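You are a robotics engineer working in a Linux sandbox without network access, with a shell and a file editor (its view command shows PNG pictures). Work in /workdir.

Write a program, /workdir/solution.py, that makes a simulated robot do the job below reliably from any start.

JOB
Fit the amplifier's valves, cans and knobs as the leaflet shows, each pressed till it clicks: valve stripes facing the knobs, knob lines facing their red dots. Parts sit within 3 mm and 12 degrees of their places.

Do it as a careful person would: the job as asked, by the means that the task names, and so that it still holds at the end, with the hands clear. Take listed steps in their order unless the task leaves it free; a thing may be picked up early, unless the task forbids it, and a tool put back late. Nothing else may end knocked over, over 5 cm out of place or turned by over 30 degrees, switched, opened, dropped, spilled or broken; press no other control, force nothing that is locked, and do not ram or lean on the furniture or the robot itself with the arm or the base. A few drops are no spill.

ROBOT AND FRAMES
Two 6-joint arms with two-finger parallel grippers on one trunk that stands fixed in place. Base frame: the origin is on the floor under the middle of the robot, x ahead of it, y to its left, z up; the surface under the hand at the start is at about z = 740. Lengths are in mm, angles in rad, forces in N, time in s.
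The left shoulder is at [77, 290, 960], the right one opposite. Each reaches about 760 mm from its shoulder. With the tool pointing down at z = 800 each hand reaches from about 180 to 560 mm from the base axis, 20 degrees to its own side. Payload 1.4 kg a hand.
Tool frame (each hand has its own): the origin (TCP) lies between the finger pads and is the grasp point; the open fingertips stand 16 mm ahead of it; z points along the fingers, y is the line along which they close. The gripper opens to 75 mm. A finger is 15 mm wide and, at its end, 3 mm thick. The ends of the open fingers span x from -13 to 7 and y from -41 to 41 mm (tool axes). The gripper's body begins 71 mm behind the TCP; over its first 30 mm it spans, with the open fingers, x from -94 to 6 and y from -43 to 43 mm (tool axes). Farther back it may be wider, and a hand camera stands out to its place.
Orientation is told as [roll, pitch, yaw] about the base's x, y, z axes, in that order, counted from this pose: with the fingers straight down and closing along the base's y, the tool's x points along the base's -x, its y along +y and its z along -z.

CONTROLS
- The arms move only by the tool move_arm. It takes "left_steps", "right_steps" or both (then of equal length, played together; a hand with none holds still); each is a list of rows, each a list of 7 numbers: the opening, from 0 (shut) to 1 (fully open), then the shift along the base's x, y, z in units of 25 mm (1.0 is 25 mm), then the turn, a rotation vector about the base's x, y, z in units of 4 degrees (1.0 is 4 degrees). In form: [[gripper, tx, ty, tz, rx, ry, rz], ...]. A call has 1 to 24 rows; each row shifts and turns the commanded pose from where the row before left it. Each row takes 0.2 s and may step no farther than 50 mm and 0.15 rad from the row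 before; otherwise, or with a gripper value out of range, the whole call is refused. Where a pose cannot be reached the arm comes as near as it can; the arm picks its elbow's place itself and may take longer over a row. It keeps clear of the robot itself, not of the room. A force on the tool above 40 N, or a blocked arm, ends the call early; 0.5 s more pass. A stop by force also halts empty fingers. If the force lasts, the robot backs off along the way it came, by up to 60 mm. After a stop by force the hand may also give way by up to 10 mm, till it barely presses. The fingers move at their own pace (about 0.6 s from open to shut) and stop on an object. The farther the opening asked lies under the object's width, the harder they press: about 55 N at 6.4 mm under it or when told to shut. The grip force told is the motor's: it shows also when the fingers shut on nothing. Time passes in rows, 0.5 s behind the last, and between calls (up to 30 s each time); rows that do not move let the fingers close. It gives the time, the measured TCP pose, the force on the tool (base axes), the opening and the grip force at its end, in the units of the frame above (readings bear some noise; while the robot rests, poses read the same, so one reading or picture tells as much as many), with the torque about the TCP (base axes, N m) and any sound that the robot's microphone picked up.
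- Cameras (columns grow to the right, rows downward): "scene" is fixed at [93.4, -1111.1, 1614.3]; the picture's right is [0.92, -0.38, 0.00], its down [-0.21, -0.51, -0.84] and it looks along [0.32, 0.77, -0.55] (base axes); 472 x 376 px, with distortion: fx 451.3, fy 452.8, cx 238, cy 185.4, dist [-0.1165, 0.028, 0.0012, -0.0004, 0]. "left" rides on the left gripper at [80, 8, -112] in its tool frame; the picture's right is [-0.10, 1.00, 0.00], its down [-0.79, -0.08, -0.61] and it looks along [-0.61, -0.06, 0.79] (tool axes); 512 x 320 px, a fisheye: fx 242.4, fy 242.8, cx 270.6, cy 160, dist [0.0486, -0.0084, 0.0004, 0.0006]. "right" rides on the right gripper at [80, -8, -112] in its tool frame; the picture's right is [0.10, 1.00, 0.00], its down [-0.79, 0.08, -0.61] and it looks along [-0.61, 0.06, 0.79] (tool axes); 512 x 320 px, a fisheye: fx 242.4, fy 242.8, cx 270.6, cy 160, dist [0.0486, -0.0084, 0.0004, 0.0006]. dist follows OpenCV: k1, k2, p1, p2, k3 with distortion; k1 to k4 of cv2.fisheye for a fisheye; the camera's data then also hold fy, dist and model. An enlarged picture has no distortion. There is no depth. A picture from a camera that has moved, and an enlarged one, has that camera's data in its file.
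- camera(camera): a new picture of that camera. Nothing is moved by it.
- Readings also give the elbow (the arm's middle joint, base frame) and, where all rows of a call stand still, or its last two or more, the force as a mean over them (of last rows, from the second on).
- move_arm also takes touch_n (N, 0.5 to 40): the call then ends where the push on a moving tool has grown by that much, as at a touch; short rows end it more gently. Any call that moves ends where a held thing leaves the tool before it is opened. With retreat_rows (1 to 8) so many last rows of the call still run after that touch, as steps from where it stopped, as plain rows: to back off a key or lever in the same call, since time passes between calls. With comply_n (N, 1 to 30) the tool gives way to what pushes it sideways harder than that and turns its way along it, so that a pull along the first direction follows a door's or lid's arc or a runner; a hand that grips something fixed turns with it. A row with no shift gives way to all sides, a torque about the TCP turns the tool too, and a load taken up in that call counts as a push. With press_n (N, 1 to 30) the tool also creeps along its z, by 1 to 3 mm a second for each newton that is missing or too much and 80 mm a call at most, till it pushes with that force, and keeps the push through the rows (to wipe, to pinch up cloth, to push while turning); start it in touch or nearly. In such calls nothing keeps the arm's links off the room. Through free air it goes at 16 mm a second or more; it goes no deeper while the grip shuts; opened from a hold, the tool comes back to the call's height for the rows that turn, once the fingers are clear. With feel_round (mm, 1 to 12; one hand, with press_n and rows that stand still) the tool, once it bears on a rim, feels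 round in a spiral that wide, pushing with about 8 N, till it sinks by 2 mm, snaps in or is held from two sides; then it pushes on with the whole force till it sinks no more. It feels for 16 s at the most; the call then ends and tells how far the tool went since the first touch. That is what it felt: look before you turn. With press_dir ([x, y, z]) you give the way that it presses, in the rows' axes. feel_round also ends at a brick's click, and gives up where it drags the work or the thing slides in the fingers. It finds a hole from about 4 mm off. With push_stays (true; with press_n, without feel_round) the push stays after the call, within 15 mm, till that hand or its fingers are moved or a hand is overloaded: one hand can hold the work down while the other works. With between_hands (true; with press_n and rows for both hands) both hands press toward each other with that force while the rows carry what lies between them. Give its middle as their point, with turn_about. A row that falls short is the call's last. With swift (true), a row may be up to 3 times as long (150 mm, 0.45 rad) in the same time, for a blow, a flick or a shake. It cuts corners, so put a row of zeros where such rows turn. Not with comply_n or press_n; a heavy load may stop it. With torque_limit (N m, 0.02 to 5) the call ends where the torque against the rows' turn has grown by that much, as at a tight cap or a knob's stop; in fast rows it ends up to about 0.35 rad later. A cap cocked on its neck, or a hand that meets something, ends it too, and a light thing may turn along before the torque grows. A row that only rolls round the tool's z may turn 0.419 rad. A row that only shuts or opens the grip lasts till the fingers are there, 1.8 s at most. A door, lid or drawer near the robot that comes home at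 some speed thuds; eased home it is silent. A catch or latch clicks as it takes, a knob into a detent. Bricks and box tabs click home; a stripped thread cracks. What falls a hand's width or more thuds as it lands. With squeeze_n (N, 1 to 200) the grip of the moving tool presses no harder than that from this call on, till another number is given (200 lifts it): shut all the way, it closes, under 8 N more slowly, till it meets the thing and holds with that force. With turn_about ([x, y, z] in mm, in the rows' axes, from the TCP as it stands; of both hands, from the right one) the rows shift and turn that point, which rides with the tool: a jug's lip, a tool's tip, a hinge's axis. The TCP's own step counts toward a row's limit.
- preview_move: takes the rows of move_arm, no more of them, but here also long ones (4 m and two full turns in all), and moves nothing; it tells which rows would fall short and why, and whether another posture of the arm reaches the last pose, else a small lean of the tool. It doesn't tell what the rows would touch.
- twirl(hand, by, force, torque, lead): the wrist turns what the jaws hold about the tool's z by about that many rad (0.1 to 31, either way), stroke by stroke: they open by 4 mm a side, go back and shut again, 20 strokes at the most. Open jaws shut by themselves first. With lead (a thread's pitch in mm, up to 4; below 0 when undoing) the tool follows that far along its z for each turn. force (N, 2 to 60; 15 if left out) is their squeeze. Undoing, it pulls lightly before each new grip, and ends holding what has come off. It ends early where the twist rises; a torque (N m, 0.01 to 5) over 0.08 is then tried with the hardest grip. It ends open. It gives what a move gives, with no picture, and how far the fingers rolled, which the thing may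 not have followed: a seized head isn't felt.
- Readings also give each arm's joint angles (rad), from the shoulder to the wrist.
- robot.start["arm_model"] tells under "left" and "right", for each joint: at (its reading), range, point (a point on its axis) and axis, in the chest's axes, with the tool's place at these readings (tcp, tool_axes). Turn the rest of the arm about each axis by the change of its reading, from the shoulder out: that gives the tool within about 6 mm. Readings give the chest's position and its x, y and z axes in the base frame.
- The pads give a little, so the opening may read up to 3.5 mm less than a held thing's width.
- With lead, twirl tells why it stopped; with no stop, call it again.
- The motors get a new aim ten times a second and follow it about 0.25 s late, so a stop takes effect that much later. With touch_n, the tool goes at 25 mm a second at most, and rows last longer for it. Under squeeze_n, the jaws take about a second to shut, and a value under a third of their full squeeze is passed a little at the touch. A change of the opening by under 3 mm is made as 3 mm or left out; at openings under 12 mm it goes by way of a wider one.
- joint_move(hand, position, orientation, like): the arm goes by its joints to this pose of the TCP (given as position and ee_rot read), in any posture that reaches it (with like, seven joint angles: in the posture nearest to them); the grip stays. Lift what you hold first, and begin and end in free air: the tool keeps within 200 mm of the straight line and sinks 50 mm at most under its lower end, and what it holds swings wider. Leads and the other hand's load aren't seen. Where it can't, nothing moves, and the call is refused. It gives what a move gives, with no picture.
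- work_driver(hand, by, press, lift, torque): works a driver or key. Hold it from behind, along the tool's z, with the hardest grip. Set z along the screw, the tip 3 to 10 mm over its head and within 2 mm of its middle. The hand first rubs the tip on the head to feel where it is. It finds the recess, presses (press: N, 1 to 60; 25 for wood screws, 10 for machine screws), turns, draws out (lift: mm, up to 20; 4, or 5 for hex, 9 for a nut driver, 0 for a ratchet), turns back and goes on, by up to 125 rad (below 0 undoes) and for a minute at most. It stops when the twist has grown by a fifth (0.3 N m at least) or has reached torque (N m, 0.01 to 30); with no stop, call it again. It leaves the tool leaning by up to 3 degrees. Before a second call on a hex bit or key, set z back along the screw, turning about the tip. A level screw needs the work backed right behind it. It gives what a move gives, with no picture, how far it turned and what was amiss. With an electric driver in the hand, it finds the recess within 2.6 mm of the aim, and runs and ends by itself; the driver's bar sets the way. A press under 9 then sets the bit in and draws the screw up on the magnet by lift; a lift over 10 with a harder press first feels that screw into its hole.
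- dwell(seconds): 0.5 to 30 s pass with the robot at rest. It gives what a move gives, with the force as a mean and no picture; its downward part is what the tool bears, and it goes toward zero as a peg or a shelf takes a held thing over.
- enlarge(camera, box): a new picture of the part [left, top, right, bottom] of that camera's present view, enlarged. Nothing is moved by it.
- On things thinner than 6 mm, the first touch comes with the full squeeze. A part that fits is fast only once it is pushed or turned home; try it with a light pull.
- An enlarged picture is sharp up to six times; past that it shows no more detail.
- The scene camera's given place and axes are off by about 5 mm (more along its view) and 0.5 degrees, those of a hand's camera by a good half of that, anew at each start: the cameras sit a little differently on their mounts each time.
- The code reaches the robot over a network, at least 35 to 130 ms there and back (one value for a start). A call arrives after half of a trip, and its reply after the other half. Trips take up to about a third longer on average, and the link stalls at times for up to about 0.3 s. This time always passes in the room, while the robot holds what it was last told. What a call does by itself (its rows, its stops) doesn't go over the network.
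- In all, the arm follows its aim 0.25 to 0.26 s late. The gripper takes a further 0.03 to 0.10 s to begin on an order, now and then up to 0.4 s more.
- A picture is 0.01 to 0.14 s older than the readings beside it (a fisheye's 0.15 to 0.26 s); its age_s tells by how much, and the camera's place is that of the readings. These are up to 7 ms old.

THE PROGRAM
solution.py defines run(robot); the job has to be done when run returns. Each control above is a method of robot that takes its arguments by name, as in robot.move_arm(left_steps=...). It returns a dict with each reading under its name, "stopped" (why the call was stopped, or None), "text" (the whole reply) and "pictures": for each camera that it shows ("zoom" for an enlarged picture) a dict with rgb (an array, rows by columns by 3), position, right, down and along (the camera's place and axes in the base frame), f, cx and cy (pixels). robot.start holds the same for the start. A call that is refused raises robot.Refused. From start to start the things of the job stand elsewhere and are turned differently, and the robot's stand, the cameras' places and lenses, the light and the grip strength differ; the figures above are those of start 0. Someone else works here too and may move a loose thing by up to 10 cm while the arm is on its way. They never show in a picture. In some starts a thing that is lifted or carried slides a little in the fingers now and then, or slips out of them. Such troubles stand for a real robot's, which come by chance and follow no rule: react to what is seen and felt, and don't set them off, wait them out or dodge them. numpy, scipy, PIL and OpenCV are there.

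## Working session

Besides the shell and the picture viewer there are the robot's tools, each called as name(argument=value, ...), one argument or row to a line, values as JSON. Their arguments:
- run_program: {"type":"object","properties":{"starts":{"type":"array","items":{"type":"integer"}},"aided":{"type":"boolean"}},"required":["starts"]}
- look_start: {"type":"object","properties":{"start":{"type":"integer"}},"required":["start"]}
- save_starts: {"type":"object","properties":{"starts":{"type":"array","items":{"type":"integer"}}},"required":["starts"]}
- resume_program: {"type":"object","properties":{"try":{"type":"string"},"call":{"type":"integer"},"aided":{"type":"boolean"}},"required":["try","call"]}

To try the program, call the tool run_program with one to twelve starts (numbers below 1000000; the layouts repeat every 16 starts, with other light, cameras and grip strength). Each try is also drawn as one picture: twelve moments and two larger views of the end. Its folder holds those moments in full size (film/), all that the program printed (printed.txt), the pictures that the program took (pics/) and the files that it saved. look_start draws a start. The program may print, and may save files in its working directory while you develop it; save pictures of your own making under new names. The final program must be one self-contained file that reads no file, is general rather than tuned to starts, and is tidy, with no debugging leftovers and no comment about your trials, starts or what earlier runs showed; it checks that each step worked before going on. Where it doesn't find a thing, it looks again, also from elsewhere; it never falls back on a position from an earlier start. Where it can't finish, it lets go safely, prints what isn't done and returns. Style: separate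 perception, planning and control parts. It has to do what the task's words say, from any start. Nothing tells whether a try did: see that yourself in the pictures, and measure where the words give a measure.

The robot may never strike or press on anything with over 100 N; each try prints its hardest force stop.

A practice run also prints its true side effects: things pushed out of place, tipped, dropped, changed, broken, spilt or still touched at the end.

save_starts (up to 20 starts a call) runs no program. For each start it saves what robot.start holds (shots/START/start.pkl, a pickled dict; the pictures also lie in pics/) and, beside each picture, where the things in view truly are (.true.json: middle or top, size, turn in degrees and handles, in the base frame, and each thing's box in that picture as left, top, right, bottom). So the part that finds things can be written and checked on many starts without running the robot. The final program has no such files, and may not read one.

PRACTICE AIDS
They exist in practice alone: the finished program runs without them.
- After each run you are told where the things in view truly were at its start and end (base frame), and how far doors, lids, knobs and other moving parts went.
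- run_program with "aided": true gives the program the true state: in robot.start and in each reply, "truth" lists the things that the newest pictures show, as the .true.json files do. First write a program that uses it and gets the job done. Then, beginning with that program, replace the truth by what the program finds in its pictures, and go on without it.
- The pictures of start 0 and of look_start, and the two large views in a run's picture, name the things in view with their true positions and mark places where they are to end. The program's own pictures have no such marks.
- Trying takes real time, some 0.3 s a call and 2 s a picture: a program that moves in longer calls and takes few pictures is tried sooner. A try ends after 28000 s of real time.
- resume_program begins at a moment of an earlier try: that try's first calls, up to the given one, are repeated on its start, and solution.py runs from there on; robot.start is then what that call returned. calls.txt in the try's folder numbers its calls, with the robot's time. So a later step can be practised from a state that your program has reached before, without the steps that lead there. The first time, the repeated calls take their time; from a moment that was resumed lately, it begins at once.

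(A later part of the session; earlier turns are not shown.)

```bash
cd /workdir; sed -n 1,280p src/g_job.py
```

```text
# ======================================================================================
# The job
# ======================================================================================

class Rig:
    """Moves the arms through the scene and looks at it. At most one part is held at a time."""
    SEEN_BALLS = 70     # a hand's camera sees only so many of its own arm's balls

    def __init__(self, robot):
        self.scene = Scene()
        self.calibration = self.scene.calibration
        self.arms = Arms(robot, self.calibration)
        self.rng = np.random.default_rng(0)
        self.holder = self.part = self.grasp = None

    def hold(self, hand, part, grasp):
        self.holder, self.part, self.grasp = hand, part, grasp

    def held(self):
        """The held part, at the pose that the readings give."""
        self.part.pose = self.arms.tool(self.holder) @ inverse(self.grasp)
        return self.part

    def carried(self, hand):
        balls = hand_balls(hand, self.arms.width(hand))
        return np.vstack([balls, part_balls(self.part.kind, inverse(self.grasp))]) if hand == self.holder else balls

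    def arm(self, hand, tools=()):
        """Balls that cover an arm where it is and at the tool poses."""
        q = [self.arms.joints(hand)] + [self.calibration.joints(hand, T)[0] for T in tools]
        centres, radii = arm_balls(self.calibration, hand, np.array(q), self.carried(hand))
        return centres.reshape(-1, 3), np.tile(radii, len(q))

    def body(self, hand):
        """Balls that cover an arm without what it holds."""
        return arm_balls(self.calibration, hand, self.arms.joints(hand), hand_balls(hand, self.arms.width(hand)))

    def room(self, hand, other_tools=()):
        return Room(self.calibration, hand, self.scene.obstacles(), self.arm(OTHER[hand], other_tools))

    def rooms_alone(self, without=None):
        """Each arm's room with the other arm out of the way."""
        return {hand: Room(self.calibration, hand, self.scene.obstacles(without)) for hand in HANDS}

    def go(self, hand, q):
        path = plan_trip(self.room(hand), self.arms.joints(hand), q, self.carried(hand), self.rng)
        if not path and OTHER[hand] != self.holder and self.park(OTHER[hand]):
            path = plan_trip(self.room(hand), self.arms.joints(hand), q, self.carried(hand), self.rng)
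        if not path:
            raise Trouble(f"the {hand} arm finds no clear way")
        self.arms.travel(hand, path)

    def go_to(self, hand, tool):
        q, margin = self.calibration.joints(hand, tool)
        if margin < 0.01:
            raise Trouble(f"the {hand} arm cannot reach its goal")
        self.go(hand, q)

    def park(self, hand):
        """Takes an arm out of the way; tells whether it had to move."""
        q = self.calibration.joints(hand, pose(turn(2, 0.5 * SIDE[hand]) @ TOOL_DOWN, (250, 400 * SIDE[hand], 960)))[0]
        if joint_travel(q, self.arms.joints(hand)) < 30:
            return False
        path = plan_trip(self.room(hand), self.arms.joints(hand), q, self.carried(hand), self.rng)
        if not path:
            raise Trouble(f"the {hand} arm finds no way to its resting place")
        self.arms.follow(hand, path)
        return True

    def make_way(self, hand, tools):
        """Parks the other arm if it is near where this one is going."""
        centres, radii = self.arm(hand, tools)
        count = len(radii) // (len(tools) + 1)
        if ball_gap(centres[count:], radii[count:], *self.arm(OTHER[hand])) < 60:
            self.park(OTHER[hand])

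    def escape(self, hand):
        """Draws a hand out from among things."""
        room, carried = self.room(hand), self.carried(hand)
        for _ in range(2):
            if room.clearance(self.arms.joints(hand)[None], carried)[0] < 10:
                tool = plan_escape(room, self.arms.tool(hand), carried)
                if tool is not None:
                    self.arms.slide(hand, tool, 8)

    def look(self, hand, target, radius, search=False):
        view = self.arms.look(hand, target, radius)
        view.balls = tuple(np.concatenate([own[:self.SEEN_BALLS], other]) for own, other in zip(self.body(hand), self.body(OTHER[hand])))
        view.labels = self.scene.segmenter(view.rgb, view.scale(target))
        self.scene.fix_on_plate(view, search)
        return view

    def move_to_view(self, hand, target, distances, earlier, worth=None, other_tools=(), flattest=25):
        """Takes a camera to a new view of the target; tells whether there was one."""
        solids, balls = self.scene.solids(), self.body(OTHER[hand])
        worth = worth or (lambda eyes: 4 * clear_share(eyes, target + 80 * CIRCLE[::30] + 20 * UP, solids, balls))
        q = plan_view(self.room(hand, other_tools), self.arms.joints(hand), self.carried(hand),
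                      target, distances, earlier, worth, self.rng, flattest)
        if q is None:
            return False
        try:
            self.go(hand, q)
        except Trouble as trouble:
            print(f"Leaving out a view: {trouble}.")
            self.escape(hand)
            return False
        return True

    def move_to_part(self, hand, part, earlier, other_tools=(), mark=2.0, flattest=15):
        """Takes a camera to a new view of a part."""
        solids, balls = self.scene.solids(part), self.body(OTHER[hand])
        if len(other_tools):
            q = self.calibration.joints(OTHER[hand], other_tools[0])[0]
            balls = arm_balls(self.calibration, OTHER[hand], q, hand_balls(OTHER[hand], self.arms.width(OTHER[hand])))
        return self.move_to_view(hand, part.middle, (150, 330), earlier,
                                 lambda eyes: sight_worth(part, eyes, solids, balls, mark), other_tools, flattest)

    def find_amplifier(self, hand):
        """Views of the amplifier's plate, as many as it takes to calibrate the arm."""
        views, placed, count = [], 0, max(1, 6 - len(self.calibration.sightings[hand]))
        self.park(OTHER[hand])
        for attempt in range(count + 8):
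            if placed or (self.calibration.places and attempt < 2):
                target, radius, distances = self.calibration.amplifier[:3, 3], 150, (200, 300)
            else:
                target, radius, distances = np.array([470, 0, PLATE_Z]) + 100 * CIRCLE[attempt * 137 % 360] * (attempt > 1), 210, (260, 330)
            if self.move_to_view(hand, target, distances, views, flattest=40 if placed else 55):
                views.append(self.look(hand, target, radius, search=True))
                placed += views[-1].dots >= 12
            if placed == count:
                return views
        raise Trouble("the amplifier is not to be seen")

    def scan(self, hand, views, enough):
        """Adds views of the leaflet, and of a hand's side of the table until all of it is seen well enough."""
        mine = []
        self.park(OTHER[hand])
        for _ in range(8):
            target, seen = self.scene.least_seen(views, SIDE[hand])
            if seen > enough:
                break
            if self.move_to_view(hand, target, (260, 400), mine[-3:], flattest=35):
                mine.append(self.look(hand, target, 180))
                views.append(mine[-1])
        for side in (-1, 1) * (self.scene.leaflet is None):
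            target = np.array([780, 130 * side + 60 * SIDE[hand], 860])
            if self.move_to_view(hand, target, (380, 520), [], flattest=15):
                views.append(self.look(hand, target, 330))

    def survey(self):
        """Looks over the whole table, and again more closely while a thing is missing."""
        views = []
        for sweep, enough in enumerate((3.0, 4.4)):
            for hand in HANDS[::(-1) ** sweep]:
                views += [] if sweep else self.find_amplifier(hand)
                self.scan(hand, views, enough)
            for view in views:
                if not view.dots:
                    view.move_to(self.calibration.camera(view))
                view.slack = 1.5
            self.scene.map(views)
            if self.scene.complete():
                return

    def review(self):
        """Looks the amplifier over to see that the fitted parts are still in their places."""
        views, target = [], self.calibration.amplifier[:3, 3] + 20 * UP
        for hand in HANDS:
            self.park(OTHER[hand])
            for _ in range(2):
                if self.move_to_view(hand, target, (230, 330), views, flattest=40):
                    views.append(self.look(hand, target, 170))
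        self.scene.strike_missing(views)


class Fitter(Rig):
    """The skills of the job, each of which checks that it worked."""
    ATTEMPTS = 14
    PRESSES = (25, 30, 35, 39, 43)
    SEARCH = [(0, 0, 0), (0, 0, 0), (1.3, 0, 0), (-1.3, 0, 0), (0, 1.3, 0), (0, -1.3, 0), (0, 0, 10), (0, 0, -10)]  # x, y, degrees

    def __init__(self, robot):
        super().__init__(robot)
        self.shunned = []   # tool poses of the picks tried since the last part went home

    def examine(self, part, hand):
        """Looks closely at a loose part and at what is round it."""
        views, middle = [], part.middle
        self.make_way(hand, [pose(TOOL_DOWN, middle * [0.7, 1, 1] + 120 * UP)])
        for _ in range(3):
            if self.move_to_part(hand, part, views):
                views.append(self.look(hand, middle, 105))
        self.scene.revise_near(views, middle)
        if part not in self.scene.loose:
            raise Trouble(f"a {part.kind.name} is not where it was")
        return views

    def choose(self, kind):
        """The part of a kind to fit next, its place, and the hand that should pick it."""
        if not self.scene.loose_parts(kind):
            self.survey()
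        parts, places = self.scene.loose_parts(kind)[:3], self.scene.open_places(kind)
        if not parts:
            raise Trouble(f"no {kind.name} is to be seen")
        picks = {}
        for part, place in itertools.product(parts, places):
            rooms = self.rooms_alone(part)
            values = grasp_values(rooms, kind, self.scene.home(kind, place))
            picks[part, place] = min((plan_pick(rooms[hand], part, values[hand], self.shunned) for hand in HANDS),
                                     key=lambda pick: pick.cost)

        def total(choice):
            rest = [pick.cost for (part, place), pick in picks.items() if part is not choice[0] and place != choice[1]]
            return 1.01 * min(picks[choice].cost, 50) + min(rest + [40])

        part, place = min(picks, key=total)
        return part, place, picks[part, place].hand or HANDS[int(part.middle[1] < 0)]

    def pick_up(self, part, place, hand):
        views, kind = self.examine(part, hand), part.kind
        rooms = self.rooms_alone(part)
        values = grasp_values(rooms, kind, self.scene.home(kind, place))
        pick = plan_pick(rooms[hand], part, values[hand], self.shunned)
        if pick.hand is None:
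            raise Trouble(f"the {hand} hand cannot get at a {kind.name}")
        self.make_way(hand, pick.way)
        self.arms.set_opening(hand, pick.opening)
        self.shunned.append(pick.way[-1])
        self.go_to(hand, pick.way[0])
        way = self.sight_in(hand, part, views, pick.way)
        for tool in [backed_off(way[1], 22), backed_off(way[1], 8), *way[1:]]:
            self.arms.reach(hand, tool, 6, 1.5, 3)
        if np.linalg.norm(self.arms.miss(hand, way[-1])) > 4:
            raise Trouble(f"the {hand} hand is held up on its way to a {kind.name}")
        self.scene.loose.remove(part)
        part.may_have_rolled(10 if part.lying else 2)
        self.grip(hand, part, pick.grasp)
        self.arms.slide(hand, shifted(self.arms.tool(hand), 30 * UP), 8)
        self.check_grip()

    def sight_in(self, hand, part, views, way):
        """The way to a part, corrected by a last look from where it begins."""
        view = self.look(hand, part.middle, 0.5 * part.kind.top + 35)
        solids = self.scene.solids(part)
        for earlier in views:
            earlier.slack = max(earlier.slack, 1.2)
        view.slack = 0.2
        T = fit_outlines(outlines_of(part.kind), part.pose, views + [view], solids, near_pose(part.kind, part.pose, 3, 0.03))[0]
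        score, sight = agreement(part.kind, T[None], [view], solids)
        pad = apply(way[-1], PAD)
        shift = apply(T @ inverse(part.pose), pad) - pad
        if sight[0] > 0.25 and score[0] < 0.5 or np.linalg.norm(shift) > 5:
            self.shunned.pop()
            raise Trouble(f"a {part.kind.name} has moved")
        part.pose = shifted(part.pose, shift)
        return shifted(way, shift)

    def grip(self, hand, part, grasp):
        self.arms.shut(hand)
        self.hold(hand, part, grasp)
        self.check_grip()

    def gripping(self, hand, kind):
        return 0.6 * kind.width_at(kind.top - 6) < self.arms.width(hand) < kind.width + 4

    def check_grip(self):
        if not self.gripping(self.holder, self.part.kind):
            raise Trouble(f"the {self.holder} hand has no proper hold of a {self.part.kind.name}")

    def look_at_held(self, hand):
        part = self.held()
        return self.look(hand, part.middle, 0.5 * part.kind.top + 60)

    def measure_held(self, views, play):
        """Learns from views how the held part sits in the fingers."""
        part, tool, solids = self.held(), self.arms.tool(self.holder), self.scene.solids()
        T, score, sight = fit_held(part.kind, part.pose, tool, views, solids, play)
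        if sight > 0.2 and score < 0.45:
            raise Trouble(f"the {part.kind.name} does not sit in the {self.holder} hand as it should")
        part.pose = T
```

```bash
cd /workdir; sed -n 280,540p src/g_job.py
```

```text
        part.pose = T
        read_mark(part, views, solids)
        self.grasp = inverse(part.pose) @ tool

    def inspect(self):
        """Finds out how the held part sits and where its mark is."""
        hand = self.holder
        views = [self.look_at_held(hand)]
        self.measure_held(views, 1)
        for _ in range(3):
            if self.part.oriented(16):
                break
            q = plan_showing(self.rooms_alone()[hand], self.arms.joints(hand), self.part, self.grasp, self.rng)
            if q is not None:
                self.make_way(hand, [self.calibration.tool(hand, q)])
                self.go(hand, q)
            views = [self.look_at_held(hand)]
            if self.move_to_part(OTHER[hand], self.held(), [], mark=12, flattest=-20):
                views.append(self.look_at_held(OTHER[hand]))
                views[-1].slack = 2.0
            self.measure_held(views, 2)

    def homes(self, place):
        """The poses at which the held part would be home."""
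        home = self.scene.home(self.part.kind, place)
        return home @ pose(turn(2, np.arange(0, 360, 10 if self.part.kind.facing is None else 360) * DEG))

    def bring_home(self, place):
        """Fits the held part, after passing it between the hands until one can."""
        kind, rooms = self.part.kind, self.rooms_alone()
        values = grasp_values(rooms, kind, self.scene.home(kind, place))
        for _ in range(6):
            self.inspect()
            homes = self.homes(place)
            costs = fit_costs(rooms[self.holder], kind, homes[0], inverse(homes[0]) @ homes @ self.grasp)
            direct = costs.min() if self.part.oriented(16) else np.inf
            meeting = Meeting(np.inf)
            if direct > HANDOVER_COST + 1:
                meeting = plan_meeting(rooms, kind, self.holder, self.grasp,
                                       expected_values(self.part, values[OTHER[self.holder]]), self.rng)
            if np.isfinite(direct) and direct <= meeting.cost:
                return self.fit(place, homes[np.argmin(costs)])
            if not np.isfinite(meeting.cost):
                break
            self.hand_over(meeting)
        self.put_down()
        raise Trouble(f"no hand could take the {kind.name} to its place")

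    def hand_over(self, meeting):
        giver, taker, part, kind = self.holder, OTHER[self.holder], self.part, self.part.kind
        self.make_way(giver, [self.calibration.tool(giver, meeting.giver)])
        self.go(giver, meeting.giver)
        self.arms.set_opening(taker, open_width(kind))
        views = [self.look_at_held(giver)]
        if self.move_to_part(taker, self.held(), views, mark=0, flattest=-20):
            views.append(self.look_at_held(taker))
        self.go_to(taker, backed_off(self.held().pose @ meeting.grasp, 60))
        views.append(self.look_at_held(taker))
        for view in views:
            view.slack = 3.0 if view.hand == giver else 1.0
        views[-1].slack = 0.2
        planned, solids = self.held().pose, self.scene.solids()
        T, score, _ = fit_held(kind, planned, self.arms.tool(giver), views, solids, 3)
        tool = T @ meeting.grasp
        if score < 0.5 or np.linalg.norm(apply(tool, PAD) - apply(planned @ meeting.grasp, PAD)) > 7:
            self.grasp = inverse(T) @ self.arms.tool(giver)
            raise Trouble(f"the {kind.name} has slid in the {giver} hand")
        for back in (30, 12, 0):
            self.arms.reach(taker, backed_off(tool, back), 8, 1.5, 3)
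        grasp = centred(inverse(T) @ self.arms.tool(taker))
        self.arms.shut(taker)
        if not self.gripping(taker, kind):
            self.arms.set_opening(taker, open_width(kind))
            self.arms.slide(taker, backed_off(tool, 60))
            raise Trouble(f"the {taker} hand missed the {kind.name}")
        self.arms.set_opening(giver, open_width(kind))
        self.hold(taker, part, grasp)
        part.may_have_rolled(2)
        self.arms.slide(giver, backed_off(self.arms.tool(giver), 60), 10)
        self.check_grip()

    def above(self, home, height):
        return shifted(home, height * UP) @ self.grasp

    def height(self):
        return self.held().pose[2, 3] - PLATE_Z

    def fit(self, place, home):
        """Brings the held part over its place, lets it in, presses it home and lets go."""
        hand, kind = self.holder, self.part.kind
        anchor = self.approach(home)
        try:
            self.insert(home, anchor)
            self.press()
        except Trouble:
            if self.gripping(hand, kind):
                self.arms.slide(hand, shifted(self.arms.tool(hand), max(kind.hover + 8 - self.height(), 1) * UP), 6)
            raise
        self.scene.fitted.append((kind, place))
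        self.shunned = []
        self.let_go(open_width(kind) - 4)

    def approach(self, home):
        """Takes the held part to just above its place, after posting the other hand's camera
        where it sees that place. Gives that camera's view of the plate, or None."""
        hand, helper, kind = self.holder, OTHER[self.holder], self.part.kind
        low, high, places = kind.rim + 6, kind.hover + 8, len(self.calibration.places)
        way = [self.above(home, low), self.above(home, 0), self.above(home, high), backed_off(self.above(home, 0), 45)]
        self.make_way(hand, way)
        self.go(hand, lifted(self.room(hand), self.calibration.joints(hand, way[2])[0], self.carried(hand)))
        views, anchor = [self.look(hand, home[:3, 3], 120, search=True)], None
        hovering = Part(kind, shifted(home, low * UP), self.part.odds)
        for _ in range(3):
            if self.move_to_part(helper, hovering, views, way, flattest=22):
                anchor = self.look(helper, home[:3, 3] + 15 * UP, 95, search=True)
                views.append(anchor)
                if anchor.dots >= 8:
                    break
        if not any(view.dots for view in views):
            self.find_amplifier(helper)
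        if len(self.calibration.places) > places:
            raise Trouble("the amplifier has moved")
        self.go_to(hand, way[2])
        return anchor

    def insert(self, home, anchor):
        """Lines the held part up with its place and lets it in, trying round about if it does not go."""
        hand, kind = self.holder, self.part.kind
        self.arms.clicked()
        self.align(home, anchor, 3)
        self.arms.reach(hand, self.above(home, kind.hover + 6), 6, 1.5)
        for x, y, roll in self.SEARCH:
            aim = home @ pose(turn(2, roll * DEG), (x, y, 0))
            self.arms.slide(hand, self.above(aim, kind.rim + 6), 6, 0.4)
            self.align(home, anchor, 1.5)
            if self.let_in(aim):
                return
        raise Trouble(f"the {kind.name} does not go into its place")

    def align(self, home, anchor, play):
        """Measures the held part against the plate, with both cameras if the other is at its post."""
        hand, kind = self.holder, self.part.kind
        views = [self.look_at_held(hand)]
        if anchor and joint_travel(anchor.q, self.arms.joints(anchor.hand)) < 6:
            views.append(self.look_at_held(anchor.hand))
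            self.scene.fix_like(views[-1], anchor)
        for view in views:
            view.slack = view.slack if view.dots else 1.5
        self.measure_held(views, play)
        if not all(can_seat(self.rooms_alone()[hand], kind, self.above(home, height)) for height in (0, kind.rim + 6)):
            raise Trouble(f"the {kind.name} cannot be fitted as it is held")

    def let_in(self, home):
        """Lowers the held part gently, correcting it on the way; tells whether it went in."""
        hand, rim = self.holder, self.part.kind.rim
        tip = apply(inverse(self.grasp), -rim / 2 * UP)
        for height in (rim + 3.5, rim + 2, rim + 1.5):
            self.arms.slide(hand, self.above(home, height), 3, 0.4)
            if np.linalg.norm(self.arms.miss(hand, self.above(home, height), tip)[:2]) < 0.7:
                break
        for height, stuck in ((rim - 7, rim - 2.5), (0, 5.5)):
            self.arms.slide(hand, self.above(home, height), 3)
            if self.height() > stuck:
                self.arms.push(hand, 6)
            if self.height() > stuck:
                self.arms.slide(hand, self.above(home, rim + 9), 5)
                return False
        return True

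    def press(self):
        """Presses the held part down, harder each time, until it clicks."""
        q = self.arms.joints(self.holder)
        self.make_way(self.holder, self.calibration.tool(
            self.holder, q + np.array([[0.5], [1]]) * HARDEST_PRESS * pressing_lead(self.holder, q)))
        for force in self.PRESSES:
            self.arms.push(self.holder, force)
            if self.arms.clicked():
                return
        raise Trouble(f"the {self.part.kind.name} does not click")

    def let_go(self, opening):
        hand = self.holder
        self.arms.set_opening(hand, opening)
        self.hold(None, None, None)
        self.arms.slide(hand, backed_off(self.arms.tool(hand), 45), 10)

    def put_down(self):
        """Sets the held part down on a free piece of the table."""
        hand, part = self.holder, self.part
        tool = plan_rest(self.rooms_alone()[hand], part.kind, self.grasp, self.rng)
        if tool is None:
            raise Trouble(f"there is nowhere to set the {part.kind.name} down")
        self.make_way(hand, [tool, shifted(tool, 30 * UP)])
        self.go_to(hand, shifted(tool, 30 * UP))
        self.arms.slide(hand, shifted(tool, 8 * UP), 6, 0.5)
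        self.arms.slide(hand, tool, 3)
        self.scene.loose.append(Part(part.kind, self.held().pose))
        self.let_go(open_width(part.kind))

    def recover(self):
        """Gets both hands clear after trouble, keeping hold of a part if one is still held."""
        self.arms.wait()
        if self.holder and not self.gripping(self.holder, self.part.kind):
            hand, kind = self.holder, self.part.kind
            fallen = self.held().middle * [1, 1, 0] + 765 * UP
            self.scene.loose.append(Part(kind, pose(p=fallen - kind.middle)))
            self.hold(None, None, None)
            self.arms.set_opening(hand, max(open_width(kind), self.arms.width(hand) + 8))
        for hand in sorted(HANDS, key=lambda hand: hand == self.holder):
            self.escape(hand)

    def fit_next(self, kind):
        """Fits one more part of a kind, trying again after trouble."""
        place, trouble, count = None, None, len(self.scene.fitted)
        for _ in range(self.ATTEMPTS):
            try:
                if trouble:
                    self.recover()
                if len(self.scene.fitted) > count:
                    return
                if not self.holder:
                    part, place, hand = self.choose(kind)
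                    self.pick_up(part, place, hand)
                return self.bring_home(place)
            except Trouble as error:
                trouble = error
                print(f"Trying again: {trouble}.")
        raise trouble

    def finish(self):
        """Leaves nothing in the hands and takes them clear."""
        for _ in range(3):
            try:
                self.recover()
                if self.holder:
                    self.put_down()
                for hand in HANDS:
                    self.park(hand)
                return
            except Trouble as trouble:
                print(f"While clearing the hands: {trouble}.")


def run(robot):
    fitter = Fitter(robot)
    try:
        for _ in range(3):
            for kind in KINDS:
                while fitter.scene.open_places(kind):
                    fitter.fit_next(kind)
            fitter.review()
            if not any(map(fitter.scene.open_places, KINDS)):
                break
    except Trouble as trouble:
        print(f"Stopping: {trouble}.")
    fitter.finish()
    missing = [kind.name for kind in KINDS for _ in fitter.scene.open_places(kind)]
    print("Not fitted: " + ", ".join(missing) + "." if missing else "All parts are fitted and have clicked home.")
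```

```bash
cd /workdir; sed -n 1,290p src/e_planning.py
```

```text
# ======================================================================================
# Planning: room around the arms, paths, viewpoints and grasps
# ======================================================================================

FINGER = np.array([
    (6, 14, 2), (2, 14, 2), (-2, 14, 2), (5.7, 9, 2.3), (-6, 9, 2.3), (5.3, 3, 2.7), (-2, 3, 2.7), (-10, 2, 2.7),
    (5, -4, 3.2), (-5, -5, 3.3), (-15, -5, 3.3), (4, -12, 4.3), (-8, -13, 4.5), (-21, -13, 4.5),
    (2, -22, 6.3), (-13, -23, 6.5), (-28, -23, 6.5), (0, -33, 9.5), (-19, -34, 9.5), (-37, -34, 9),
    (-3, -49, 13.5), (-26, -49, 13.5), (-48, -49, 12), (-68, -54, 10), (-86, -57, 9)], float)
PALM = np.array([(x, y, -77, 18) for x in (-2, -30, -56, -82) for y in (-30, 0, 30)]
                + [(-44, 0, z, 36) for z in (-105, -135, -165)] + [(-82, 0, -98, 20)]
                + [(x, 0, -122, 14) for x in (0, 22, 44, 64)], float)
TRAVEL_Z = 866.0
FIXED_SOLIDS = [box(np.eye(4), (-500, -1500, 0), (1500, 1500, TABLE_Z - 1.5)),
                box(np.eye(4), (-200, -400, 0), (150, 400, 1000)), box(np.eye(4), (-200, -110, 0), (90, 110, 1400))]
ANY_PARTS = box(np.eye(4), (250, -700, 0), (900, 700, 846))


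def hand_balls(hand, opening):
    """Balls (x, y, z, radius) that cover a hand, in its tool frame."""
    x, z, r = FINGER.T
    fingers = [np.stack([x, side * (opening / 2 + r), z, r], 1) for side in (-1, 1)]
    sliders = [(x, side * (opening / 2 + 18), -69, 13) for x in (0, -28, -56, -84) for side in (-1, 1)]
    return np.vstack(fingers + [sliders, PALM, (87, 8 * SIDE[hand], -121, 26)])


def part_balls(kind, T):
    """Balls that roughly cover a part."""
    rows = [(*apply(T, (0, 0, z)), 1.15 * r) for r, low, high in kind.drums
            for z in np.linspace(low + min(r, high - low) / 2, high - min(r, high - low) / 2, int((high - low) / r) + 1)]
    return np.array(rows)


def arm_balls(calibration, hand, q, carried):
    """Centres and radii of balls that cover an arm at q, with those `carried` in its tool frame."""
    tool, points, axes = arm_chain(hand, q + calibration.joint_error(hand, q))
    _, shoulder, elbow, wrist, neck, _ = np.moveaxis(points, -2, 0)
    crook = elbow + 55 * unit(np.cross(wrist - elbow, axes[..., 1, :]))
    motor = SIDE[hand] * axes[..., 4, :]
    links = [shoulder + (elbow - shoulder) * k for k in (0.82, 1)]
    links += [crook + (wrist - crook) * k for k in (0, 0.2, 0.4, 0.6, 0.8, 1)]
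    links += [0.85 * neck + 0.15 * wrist + motor * k for k in (0, 32, 60)]
    centres = np.concatenate([apply(tool, carried[:, :3]), np.stack(links, -2)], -2)
    return (apply(calibration.base(hand, calibration.terms[hand]), centres),
            np.concatenate([carried[:, 3], [55] * 3, [45] * 8]))


def ball_gap(a, a_radii, b, b_radii):
    """The least gap between two sets of balls."""
    square = np.sum(a**2, -1)[..., :, None] + np.sum(b**2, -1)[..., None, :] - 2 * a @ np.swapaxes(b, -1, -2)
    return np.min(np.sqrt(np.maximum(square, 0)) - a_radii[:, None] - b_radii, (-2, -1))


class Room:
    """What one arm must keep clear of: solids, and the other arm as balls."""
    FAR = 40.0

    def __init__(self, calibration, hand, solids, other_arm=None):
        self.calibration, self.hand, self.solids, self.other_arm = calibration, hand, FIXED_SOLIDS + solids, other_arm

    def overhead(self):
        """The room above all places where a part may stand."""
        return Room(self.calibration, self.hand, [ANY_PARTS])

    def gaps(self, centres, radii):
        """The gap between each ball and the solids, up to FAR."""
        gaps = np.full(centres.shape[:-1], self.FAR)
        radii = np.broadcast_to(radii, gaps.shape)
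        for solid in self.solids:
            reach = np.abs(solid.pose[:3, :3]) @ solid.half + self.FAR / 2
            near = np.abs(centres[..., 2] - solid.pose[2, 3]) < reach[2] + radii
            for k in (0, 1):
                near &= np.abs(centres[..., k] - solid.pose[k, 3]) < reach[k] + radii
            gaps[near] = np.minimum(gaps[near], solid.distance(centres[near]) - radii[near])
        return gaps

    def clearance(self, q, carried):
        """The arm's least gap to anything, for each row of joint angles."""
        out = []
        for rows in np.array_split(q, len(q) // 200 + 1):
            centres, radii = arm_balls(self.calibration, self.hand, rows, carried)
            gap = self.gaps(centres, radii).min(-1, initial=self.FAR)
            if self.other_arm is not None:
                gap = np.minimum(gap, ball_gap(centres, radii, *self.other_arm))
            out.append(gap)
        return np.concatenate(out)

    def rate(self, tools, carried, wanted=None):
        """Joint margin and clearance at tool poses; the clearance is -FAR where they are out of reach."""
        q, margin = self.calibration.joints(self.hand, tools)
        within = margin > 0.03 if wanted is None else wanted & (margin > 0.03)
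        gap = np.full(len(q), -self.FAR)
        gap[within] = self.clearance(q[within], carried)
        return margin, gap


def joint_travel(a, b):
    """About how far (mm) the hand moves between two postures."""
    return np.linalg.norm((b - a) * [480, 480, 400, 240, 190, 130], axis=-1)


def clear_run(rooms, start, goal, carried):
    """A test for straight runs between postures, which must gain room as they leave the start and the goal."""
    ends = [room.clearance(np.array([start, goal]), carried) for room in rooms]

    def clear(a, b):
        q = np.linspace(a, b, int(joint_travel(a, b) / 10) + 2)
        gained = 0.08 * np.stack([joint_travel(start, q), joint_travel(goal, q)], 1)
        return all(np.all(room.clearance(q, carried) >= np.minimum((end + gained).min(1) - 1, 16))
                   for room, end in zip(rooms, ends))

    return clear


def sprout(hand, tree, start, goal, rng):
    """A path of a tree of paths and a posture to extend it by: toward a random posture, or by a short lift."""
    branch = tree[rng.integers(len(tree))]
    aim, margin = backward(hand, shifted(forward(hand, branch[-1]), rng.uniform(8, 50) * unit(rng.normal(size=3) + UP)))
    if margin > 0.01 and rng.uniform() < 3 / (3 + len(tree)) + 0.1:
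        return branch, aim
    aim = start + rng.uniform() * (goal - start) + rng.normal(size=6) * [0.25, 0.3, 0.3, 0.4, 0.4, 0.5]
    aim = np.clip(aim - [0, 0.3, 0, 0, 0, 0], JOINT_LOW + [0, 0.5, 0.8, 0.1, 0.3, 0.1], JOINT_HIGH - [0, 0, 0.4, 0.1, 0.3, 0.1])
    branch = min(tree, key=lambda path: joint_travel(path[-1], aim))
    return branch, branch[-1] + (aim - branch[-1]) * min(1, rng.uniform(40, 250) / joint_travel(branch[-1], aim))


def plan_path(rooms, start, goal, carried, rng):
    """Postures from start to goal with straight runs between them that are clear in each room, or None."""
    clear = clear_run(rooms, start, goal, carried)
    if clear(start, goal):
        return [start, goal]
    trees = [[[start]], [[goal]]]
    for attempt in range(500):
        grown, other = trees[attempt % 2], trees[1 - attempt % 2]
        branch, aim = sprout(rooms[0].hand, grown, start, goal, rng)
        if not clear(branch[-1], aim):
            continue
        grown.append(branch + [aim])
        meets = min(other, key=lambda path: joint_travel(path[-1], aim))
        if clear(aim, meets[-1]):
            path = branch + [aim] + meets[::-1]
            path = path[::-1] if attempt % 2 else path
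            short, i = [start], 0
            while i < len(path) - 1:
                i = next(j for j in range(len(path) - 1, i, -1) if j == i + 1 or clear(path[i], path[j]))
                short.append(path[i])
            return short
    return None


def lifted(room, q, carried):
    """A posture above q in which the hand would pass over loose parts; q itself if there is none."""
    tool = room.calibration.tool(room.hand, q)
    rise = TRAVEL_Z - np.min(apply(tool, carried[:, :3])[:, 2] - carried[:, 3])
    inward = unit((SHOULDERS[room.hand] - tool[:3, 3]) * [1, 1, 0])
    shifts = np.array([rise * (share * UP + back * inward) for share in (1, 0.6) for back in (0, 0.5, 1)])
    tools = pose(tool[:3, :3], tool[:3, 3] + shifts)
    margin, gap = room.rate(tools, carried)
    good = room.calibration.joints(room.hand, tools)[0][(margin > 0.05) & (gap > 16) & (rise > 15)]
    return next((high for high in good if clear_run([room], q, high, carried)(q, high)), good[0] if len(good) else q)


def plan_trip(room, start, goal, carried, rng):
    """Postures that lead to the goal, well above the table unless the way is short; or None."""
    stops = [start, goal]
    if joint_travel(start, goal) > 170:
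        stops[1:1] = [lifted(room, q, carried) for q in stops]
    path = []
    for a, b in zip(stops, stops[1:]):
        leg = plan_path([room, room.overhead()], a, b, carried, rng) or plan_path([room], a, b, carried, rng)
        if not leg:
            return None
        path += leg[1:] * (a is not b)
    return path


def plan_escape(room, tool, carried):
    """The best short straight way out of a tight place, as a tool pose; or None."""
    back = -tool[:3, 2]
    ways = np.vstack([unit(np.array([back, UP, back + UP])), all_axes(40)])
    tools = pose(tool[:3, :3], tool[:3, 3] + ways[:, None] * np.array([5, 10, 20, 30, 45])[:, None])
    margin, gap = (values.reshape(len(ways), -1) for values in room.rate(tools.reshape(-1, 4, 4), carried))
    worth = 2 * np.minimum(gap, 6).min(1) + np.minimum(gap, 12).mean(1) + 2 * ways @ (back + UP)
    worth[margin.min(1) <= 0.03] = -np.inf
    return tools[np.argmax(worth), -1] if np.isfinite(worth.max()) else None


def viewpoints(room, target, distances, carried, rng, flattest, count=8000):
    """Clear postures whose camera sees the target past the fingers, and the tool's pose in each."""
    azimuth = rng.uniform(-np.pi, np.pi, count)
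    height = rng.uniform(np.sin(flattest * DEG), 1, count)
    outward = np.stack([np.cos(azimuth) * np.sqrt(1 - height**2), np.sin(azimuth) * np.sqrt(1 - height**2), height], 1)
    sight = along_axis(-outward, target + outward * rng.uniform(*distances, (count, 1)))
    aside = turn(2, rng.uniform(-np.pi, np.pi, count)) @ turn(1, rng.uniform(-0.3, 0.3, count)) \
        @ turn(0, rng.uniform(-0.4, -0.2, count))
    tools = sight @ pose(aside) @ inverse(room.calibration.mount(room.hand))
    q, margin = room.calibration.joints(room.hand, tools)
    good = np.flatnonzero((margin > 0.08) & (np.abs(q[:, 4] - np.pi / 2) < 1.1))[:1200]
    good = good[room.overhead().clearance(q[good], carried) > 16][:500]
    good = good[room.clearance(q[good], carried) > 20][:250]
    return q[good], tools[good]


def plan_view(room, now, carried, target, distances, earlier, worth, rng, flattest=25):
    """The best posture for another view of a target, or None. worth(eyes) rates places for the camera."""
    q, tools = viewpoints(room, target, distances, carried, rng, flattest)
    if len(q) == 0:
        return None
    eyes = apply(tools, room.calibration.mount(room.hand)[:3, 3])
    cost = joint_travel(now, q) / 1500 + np.linalg.norm(eyes - target, axis=1) / 250 - worth(eyes)
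    for view in earlier:
        alike = (unit(eyes - target) @ unit(view.camera[:3, 3] - target))
        cost += 2 * np.exp((np.abs(alike) - 1) / 0.18)
        cost += 0.5 * np.exp(-np.sum((q - view.q)[:, 3:]**2, 1) / 0.8) * (view.hand == room.hand)
    return q[np.argmin(cost)]


def clear_share(eyes, points, solids, balls):
    """The share of the points that each eye sees."""
    return 1 - hidden(eyes[:, None], points, solids, balls).mean(1)


def sight_worth(part, eyes, solids, balls, mark=2.0):
    """How much each eye would show of a part's outline and of where its mark may be."""
    kind = part.kind
    outline = lathe([(kind.pieces[0][0, 0], z) for z in (2, min(kind.top - 1, 18), kind.top * 0.8)], 60)
    worth = 4 * clear_share(eyes, apply(part.pose, outline), solids, balls)
    if kind.facing is not None:
        odds = np.roll(part.odds, 7).reshape(24, 15).sum(1)
        angles = 15 * np.flatnonzero(odds > 0.01)
        points, normals = mark_patches(kind)
        points, normals = apply(part.pose, points[3, angles]), normals[angles] @ part.pose[:3, :3].T
        seen = face_on(kind, eyes[:, None], points, normals) * ~hidden(eyes[:, None], points, solids, balls)
        worth += mark * seen @ odds[odds > 0.01]
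    return worth


ROLLS = 24
PITCHES = np.arange(-180, 180, 15) * DEG
HANDOVER_COST = 2.5
SWEEP_COST = 3.0
HARDEST_PRESS = 38.0
MEETING_ZONE = np.array([[270, -220, 820], [520, 220, 1060]])


def grasp_poses(roll, pitch, height, depth):
    """Tool poses in a part's frame, with the fingertips `depth` past a point of its axis."""
    roll, pitch, height, depth = np.broadcast_arrays(roll, pitch, height, depth)
    pad = PAD * [1, 1, 0] + (16 - depth[..., None]) * UP
    return pose(turn(2, roll) @ turn(1, pitch) @ TOOL_DOWN, height[..., None] * UP) @ pose(p=-pad)


def grip_depth(kind):
    return 10 if kind.top > 20 else 7


@functools.cache
def grasps_of(kind):
    """The usual grasps, by roll (first index) and by height and pitch (second index)."""
    pitch, height = np.meshgrid(PITCHES, kind.grips)
    return grasp_poses(np.arange(ROLLS)[:, None] * 2 * np.pi / ROLLS, pitch.ravel(), height.ravel(), grip_depth(kind))


def centred(grasp):
    """The grasp after the pads have brought the part's axis midway between them."""
    part = inverse(grasp)
    axis, point = part[:3, 2], part[:3, 3]
    point = point + axis * ((PAD - point) @ axis)
    R = rotation(np.cross(axis, unit(axis * [1, 0, 1])))
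    return inverse(pose(R, point * [1, 0, 1] - R @ point) @ part)


def gap_cost(gap):
    return np.where(gap > -1.5, 8 / np.maximum(gap, 2)**1.5 + 2 * np.maximum(2 - gap, 0), np.inf)


def margin_cost(margin):
    return np.where(margin > 0.03, 0.04 / np.maximum(margin, 0.03) + 25 * np.maximum(0.1 - margin, 0), np.inf)


def open_width(kind):
    return kind.width + 14


def backed_off(tools, by):
    return tools @ pose(p=-by * UP)


def stay_cost(room, kind, part, tools, opening, lift):
    """The cost of each tool pose for taking a part from its pose, or for leaving it there:
```

```bash
cd /workdir; sed -n 290,540p src/e_planning.py
```

```text
    """The cost of each tool pose for taking a part from its pose, or for leaving it there:
    the open hand moves along its fingers, and the shut hand straight up."""
    opened, shut = hand_balls(room.hand, opening), hand_balls(room.hand, kind.width)
    margin, gap = room.rate(tools, opened)
    for poses, carried in ((backed_off(tools, 20), opened), (backed_off(tools, 45), opened),
                           (shifted(tools, lift / 2 * UP), shut), (shifted(tools, lift * UP), shut)):
        more = room.rate(poses, carried, np.isfinite(gap_cost(gap)))
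        margin, gap = np.minimum(margin, more[0]), np.minimum(gap, more[1])
    cost = gap_cost(gap) + margin_cost(margin)
    some = np.isfinite(cost)
    cost[some] += 0.5 * gap_cost(own_gap(kind, (inverse(part) @ tools)[some], opened))
    return cost


def own_gap(kind, grasps, opened):
    """The open hand's least gap to the part itself, on its way in."""
    centres = apply(np.array([backed_off(grasps, by) for by in (0, 15, 30)]), opened[:, :3])
    gaps = [solid.distance(centres) - opened[:, 3] for solid in part_solids(kind, np.eye(4))]
    return np.min(gaps, (0, 1, 3), initial=99)


def pressing_lead(hand, q):
    """How far each soft joint's command must lead for each newton that the pads push down with."""
    tool, points, axes = arm_chain(hand, q)
    return np.sum(np.cross(apply(tool, PAD)[..., None, :] - points, -UP) * axes, -1) / 1000 / JOINT_STIFFNESS


def fit_costs(room, kind, home, grasps):
    """The cost of fitting a part with each grasp."""
    tools = (home @ grasps).reshape(-1, 4, 4)
    cost = stay_cost(room, kind, home, tools, open_width(kind) - 4, kind.hover + 8)
    q = room.calibration.joints(room.hand, tools)[0]
    lead = HARDEST_PRESS * pressing_lead(room.hand, q)
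    beyond = np.maximum(np.maximum(JOINT_LOW - q - lead, q + lead - JOINT_HIGH).max(-1) + 0.05, 0)
    cost += 1.5 * np.abs(lead).max(-1) + 15 * beyond + 1.5 * (1 + tools[:, 2, 2])
    return cost.reshape(grasps.shape[:-2])


def can_seat(room, kind, tool):
    """Whether a hand that holds a part can be at a tool pose at all."""
    q, margin = room.calibration.joints(room.hand, tool[None])
    return margin[0] > 0 and room.clearance(q, hand_balls(room.hand, kind.width))[0] > -2


def hands_gap(kind, hand, mine, others):
    """The gap between both open hands, for grasps of the one and of the other on the same part."""
    a, b = (np.float32(hand_balls(h, open_width(kind))) for h in (hand, OTHER[hand]))
    relative = np.float32(inverse(mine) @ others)
    return np.concatenate([ball_gap(a[:, :3], a[:, 3], apply(some, b[:, :3]), b[:, 3])
                           for some in np.array_split(relative, len(relative) // 200 + 1)])


def meeting_cost(gap):
    return np.where(gap > 3, HANDOVER_COST + 1.5 * gap_cost(gap - 2), np.inf)


@functools.cache
def grasp_costs(kind):
    """What counts against each usual height and pitch by itself."""
    return 0.5 * gap_cost(own_gap(kind, grasps_of(kind)[0], hand_balls("left", open_width(kind))))


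@functools.cache
def handover_costs(kind):
    """The cost of a handover by the right hand's roll from the left's, the left's grasp and the right's."""
    grasps = grasps_of(kind)
    parts = along_axis(all_axes(80), MEETING_ZONE.mean(0)) @ pose(p=-kind.middle)
    left, right = (np.float32(backward(hand, parts[:, None, None] @ grasps)[1] > 0.15) for hand in HANDS)
    ways = np.array([np.tensordot(left, np.roll(right, -roll, 1), ((0, 1), (0, 1))) for roll in range(ROLLS)])
    own = grasp_costs(kind)
    apart = np.einsum("ai,rbi->rab", grasps[0, :, :3, 2], grasps[:, :, :3, 2]) < 0.5
    roll, a, b = np.nonzero((ways >= 3) & apart & (own[:, None] + own < 2))
    costs = np.full(ways.shape, np.inf)
    costs[roll, a, b] = meeting_cost(hands_gap(kind, "left", grasps[0, a], grasps[roll, b])) + 6 / ways[roll, a, b]
    return costs


def grasp_values(rooms, kind, home):
    """For each hand, the cost from each usual grasp until the part is home, by way of any handovers."""
    values = {hand: fit_costs(rooms[hand], kind, home, grasps_of(kind)) for hand in HANDS}
    if kind.facing is None:
        values = {hand: np.tile(value.min(0), (ROLLS, 1)) for hand, value in values.items()}
    costs, own = handover_costs(kind), grasp_costs(kind)
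    for _ in range(3):
        for roll in range(ROLLS):
            values["left"] = np.minimum(values["left"], np.min(
                costs[roll] + np.roll(values["right"] + own, -roll, 0)[:, None], 2))
            values["right"] = np.minimum(values["right"], np.min(
                costs[roll].T + np.roll(values["left"] + own, roll, 0)[:, None], 2))
    return values


def expected_values(part, values):
    """The values of grasps by their roll from a part's x, given the odds of where its mark is."""
    odds = np.roll(part.odds, 180 // ROLLS).reshape(ROLLS, -1).sum(1)
    expected = sum(chance * np.roll(np.minimum(values, 20), roll, 0) for roll, chance in enumerate(odds))
    on_base = np.repeat(np.array(part.kind.grips) < 20, len(PITCHES))
    return expected + 1.0 * on_base * (part.kind.is_valve and not part.oriented(20))


@dataclass
class Pick:
    cost: float
    hand: str = None
    way: np.ndarray = None      # tool poses from the approach to the grasp
    opening: float = 0.0
    grasp: np.ndarray = None    # the grasp once the fingers have lined the part up


def pick_options(room, part, values, shunned):
    """Tool poses that would grip a part, the grasps that they give and their costs, the cheapest first.
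    A lying part may be met askew, as it swivels between the closing fingers."""
    kind, lying = part.kind, part.lying
    up = np.arctan2(part.pose[2, 1], part.pose[2, 0]) if lying else 0.0
    options = np.meshgrid(up + np.arange(0, 360, 7.5) * DEG, np.arange(len(PITCHES)), np.arange(len(kind.grips)),
                          (0, 3, 6) if lying else (0,), np.array((0, -15, 15, -30, 30) if lying else (0,)) * DEG)
    roll, pitch, grip, shallow, askew = (option.ravel() for option in options)
    height = np.array(kind.grips)[grip]
    grasps = grasp_poses(roll, PITCHES[pitch], height, np.maximum(grip_depth(kind) - shallow, 3))
    pivot = apply(part.pose, height[:, None] * UP)
    tools = pose(turn(2, askew), pivot) @ shifted(part.pose @ grasps, -pivot)
    cost = expected_values(part, values)[np.rint(roll * ROLLS / (2 * np.pi)).astype(int) % ROLLS, grip * len(PITCHES) + pitch]
    cost += 0.02 * shallow**2 + 9 * askew**2 + 1.5 * np.abs(tools[:, 2, 1])
    for tool in shunned:
        cost += 3 * np.exp(-np.sum((tools - tool)[:, :3, :3]**2, (1, 2)))
    order = np.flatnonzero((tools[:, 2, 2] < -0.15) & (room.calibration.joints(room.hand, tools)[1] > 0.03))
    order = order[np.argsort(cost[order])]
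    return tools[order], grasps[order], cost[order]


def sweep_ways(room, part, tools, opening, side):
    """Ways for the open hand to come down round a lying part and to draw it aside with one finger,
    away from what it lies against; and their costs."""
    kind, opened = part.kind, hand_balls(room.hand, opening)
    aside = side * unit(tools[:, :3, 1] * [1, 1, 0])
    slack = (opening - kind.width) / 2
    entry = shifted(tools, (slack - 5) * aside + 0.55 * kind.width / 2 * UP + 5 * UP)
    ends = shifted(tools, (slack + 11) * aside)
    ways = np.stack([backed_off(entry, 45), entry, shifted(entry, 16 * aside), ends], 1)
    core = apply(part.pose, np.linspace(0.1, 0.9, 5)[:, None] * kind.top * UP) + (slack + 11) * aside[:, None]
    free = room.gaps(core + 8 * UP, kind.width / 2).min(1) > 2
    cost = np.where(free, SWEEP_COST, np.inf)
    for poses in (ways[:, 1], ways[:, 3], ways[:, 2], ways[:, 0], shifted(ends, 30 * UP)):
        margin, gap = room.rate(poses, opened, np.isfinite(cost))
        cost += 0.4 * (gap_cost(gap) + margin_cost(margin))
    some = np.isfinite(cost)
    cost[some] += 0.5 * gap_cost(own_gap(kind, inverse(part.pose) @ entry[some], opened))
    return ways, cost


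def plan_pick(room, part, values, shunned):
    """The best way for a hand to pick a part up, unlike the `shunned` tool poses."""
    kind, best = part.kind, Pick(np.inf)
    tools, grasps, costs = pick_options(room, part, values, shunned)
    for some in np.array_split(np.arange(len(costs)), len(costs) // 300 + 1):
        if len(some) == 0 or costs[some[0]] + 0.4 > best.cost:
            break
        ways = np.stack([backed_off(tools[some], 45), tools[some]], 1)
        choices = [(opening, ways, stay_cost(room, kind, part.pose, tools[some], opening, 30))
                   for opening in kind.width + np.array((8, 14, 24) if part.lying else (8, 14))]
        if part.lying and costs[some[0]] + SWEEP_COST < min(best.cost, *((costs[some] + cost).min() for _, _, cost in choices)):
            choices += [(kind.width + 16, *sweep_ways(room, part, tools[some], kind.width + 16, side)) for side in (-1, 1)]
        for opening, ways, cost in choices:
            k = np.argmin(costs[some] + cost)
            if costs[some[k]] + cost[k] < best.cost:
                best = Pick(costs[some[k]] + cost[k], room.hand, ways[k], opening, grasps[some[k]])
    return best


def plan_rest(room, kind, grasp, rng, count=6000):
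    """The tool pose that sets a held part down on a free piece of the table, or None.
    If the hand cannot lay it flat, it may be let go on an edge."""
    lean = rng.choice((0, 0, 0, 0, -15, 15, -30, 30, -45, 45), count) * DEG
    tilt = lean + rng.choice((90,) if kind.is_valve else (0, 90, 180), count) * DEG
    R = turn(2, rng.uniform(0, 7, count)) @ turn(1, tilt) @ turn(2, rng.uniform(0, 7, count))
    depth = np.max([radius * np.abs(np.sin(tilt)) - (z - kind.top / 2) * np.cos(tilt)
                    for radius, *ends in kind.drums for z in ends], 0)
    middles = np.stack([rng.uniform(340, 600, count), SIDE[room.hand] * rng.uniform(100, 500, count), TABLE_Z + depth + 1], 1)
    parts = pose(R, middles) @ pose(p=-kind.middle)
    space = np.min([solid.distance(middles) for solid in room.solids[1:]], 0) - kind.top / 2
    cost = np.where(space > 25, 30 / np.maximum(space, 1) + 1 - R[:, 2, 2] + 8 * np.abs(lean), np.inf)
    some = np.isfinite(cost)
    cost[some] += stay_cost(room, kind, parts[some], parts[some] @ grasp, open_width(kind), 30)
    return parts[np.argmin(cost)] @ grasp if np.isfinite(cost.min()) else None


def meeting_poses(room, kind, grasp, rng):
    """Poses between the arms at which a hand can hold a part and let go of it, and what counts against each."""
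    parts = pose(Rotation.random(4000, rng).as_matrix(), rng.uniform(*MEETING_ZONE, (4000, 3))) @ pose(p=-kind.middle)
    carried = np.vstack([hand_balls(room.hand, open_width(kind)), part_balls(kind, inverse(grasp))])
    margin, gap = room.rate(parts @ grasp, carried)
    margin = np.minimum(margin, room.calibration.joints(room.hand, backed_off(parts @ grasp, 60))[1])
    keep = np.flatnonzero((margin > 0.1) & (gap > 15))[:400]
    return parts[keep], margin_cost(margin[keep]) + (apply(parts[keep], kind.middle)[:, 2] - TABLE_Z) / 300


def plan_showing(room, now, part, grasp, rng):
    """A posture that turns a held part's unseen sides toward the other arm's camera, or None."""
    kind, directions = part.kind, all_axes(120)
    hand = hand_balls(room.hand, kind.width)
    worth = sight_worth(Part(kind, np.eye(4), part.odds), kind.middle + 220 * directions, [],
                        (apply(grasp, hand[:, :3]), hand[:, 3]), 8)
    parts, cost = meeting_poses(room, kind, grasp, rng)
    if len(parts) == 0:
        return None
    middles = apply(parts, kind.middle)
    toward = unit(unit(SHOULDERS[OTHER[room.hand]] + (80, 0, 0) - middles) + 0.8 * UP)
    near = np.exp((np.einsum("pi,pij,dj->pd", toward, parts[:, :3, :3], directions) - 1) / 0.08)
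    q = room.calibration.joints(room.hand, parts @ grasp)[0]
    cost += joint_travel(now, q) / 800 - near @ worth / near.sum(1) + np.abs(middles[:, 1] - 60 * SIDE[room.hand]) / 200
    return q[np.argmin(cost)]


@dataclass
class Meeting:
    cost: float
    giver: np.ndarray = None    # the giver's posture
    grasp: np.ndarray = None    # the taker's grasp


def plan_meeting(rooms, kind, giver, grasp, values, rng):
    """Where the giver should hold a part, and how the other hand should take it."""
    taker, calibration = OTHER[giver], rooms[giver].calibration
    grasps = grasps_of(kind).reshape(-1, 4, 4)
    cost = (values + grasp_costs(kind)).ravel()
    some = np.flatnonzero(np.isfinite(cost) & (grasps[:, :3, 2] @ grasp[:3, 2] < 0.6))
    cost = cost[some] + meeting_cost(hands_gap(kind, giver, grasp, grasps[some]))
    keep = np.argsort(cost)[:250]
    grasps, cost = grasps[some[keep]], cost[keep]

    parts, holding = meeting_poses(rooms[giver], kind, grasp, rng)
    tools = parts[:, None] @ grasps
    cost = cost + holding[:, None] \
        + margin_cost(np.minimum(*(calibration.joints(taker, backed_off(tools, by))[1] for by in (0, 60))) - 0.05)
    for k, j in zip(*np.unravel_index(np.argsort(cost, None)[:300], cost.shape)):
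        if not np.isfinite(cost[k, j]):
            break
        ways = {hand: calibration.joints(hand, np.array([tool, backed_off(tool, 60)]))[0]
                for hand, tool in ((giver, parts[k] @ grasp), (taker, tools[k, j]))}
        hands = {hand: hand_balls(hand, open_width(kind)) for hand in HANDS}
        (a, a_radii), (b, b_radii) = (arm_balls(calibration, hand, ways[hand], hands[hand]) for hand in HANDS)
        links = len(hands[giver])
        apart = min(ball_gap(a[0, links:], a_radii[links:], b[0], b_radii), ball_gap(a[0], a_radii, b[0, links:], b_radii[links:]))
        if apart > 15 and all(rooms[hand].clearance(ways[hand], hands[hand]).min() > 12 for hand in HANDS):
            return Meeting(cost[k, j], ways[giver][0], grasps[j])
    return Meeting(np.inf)
```

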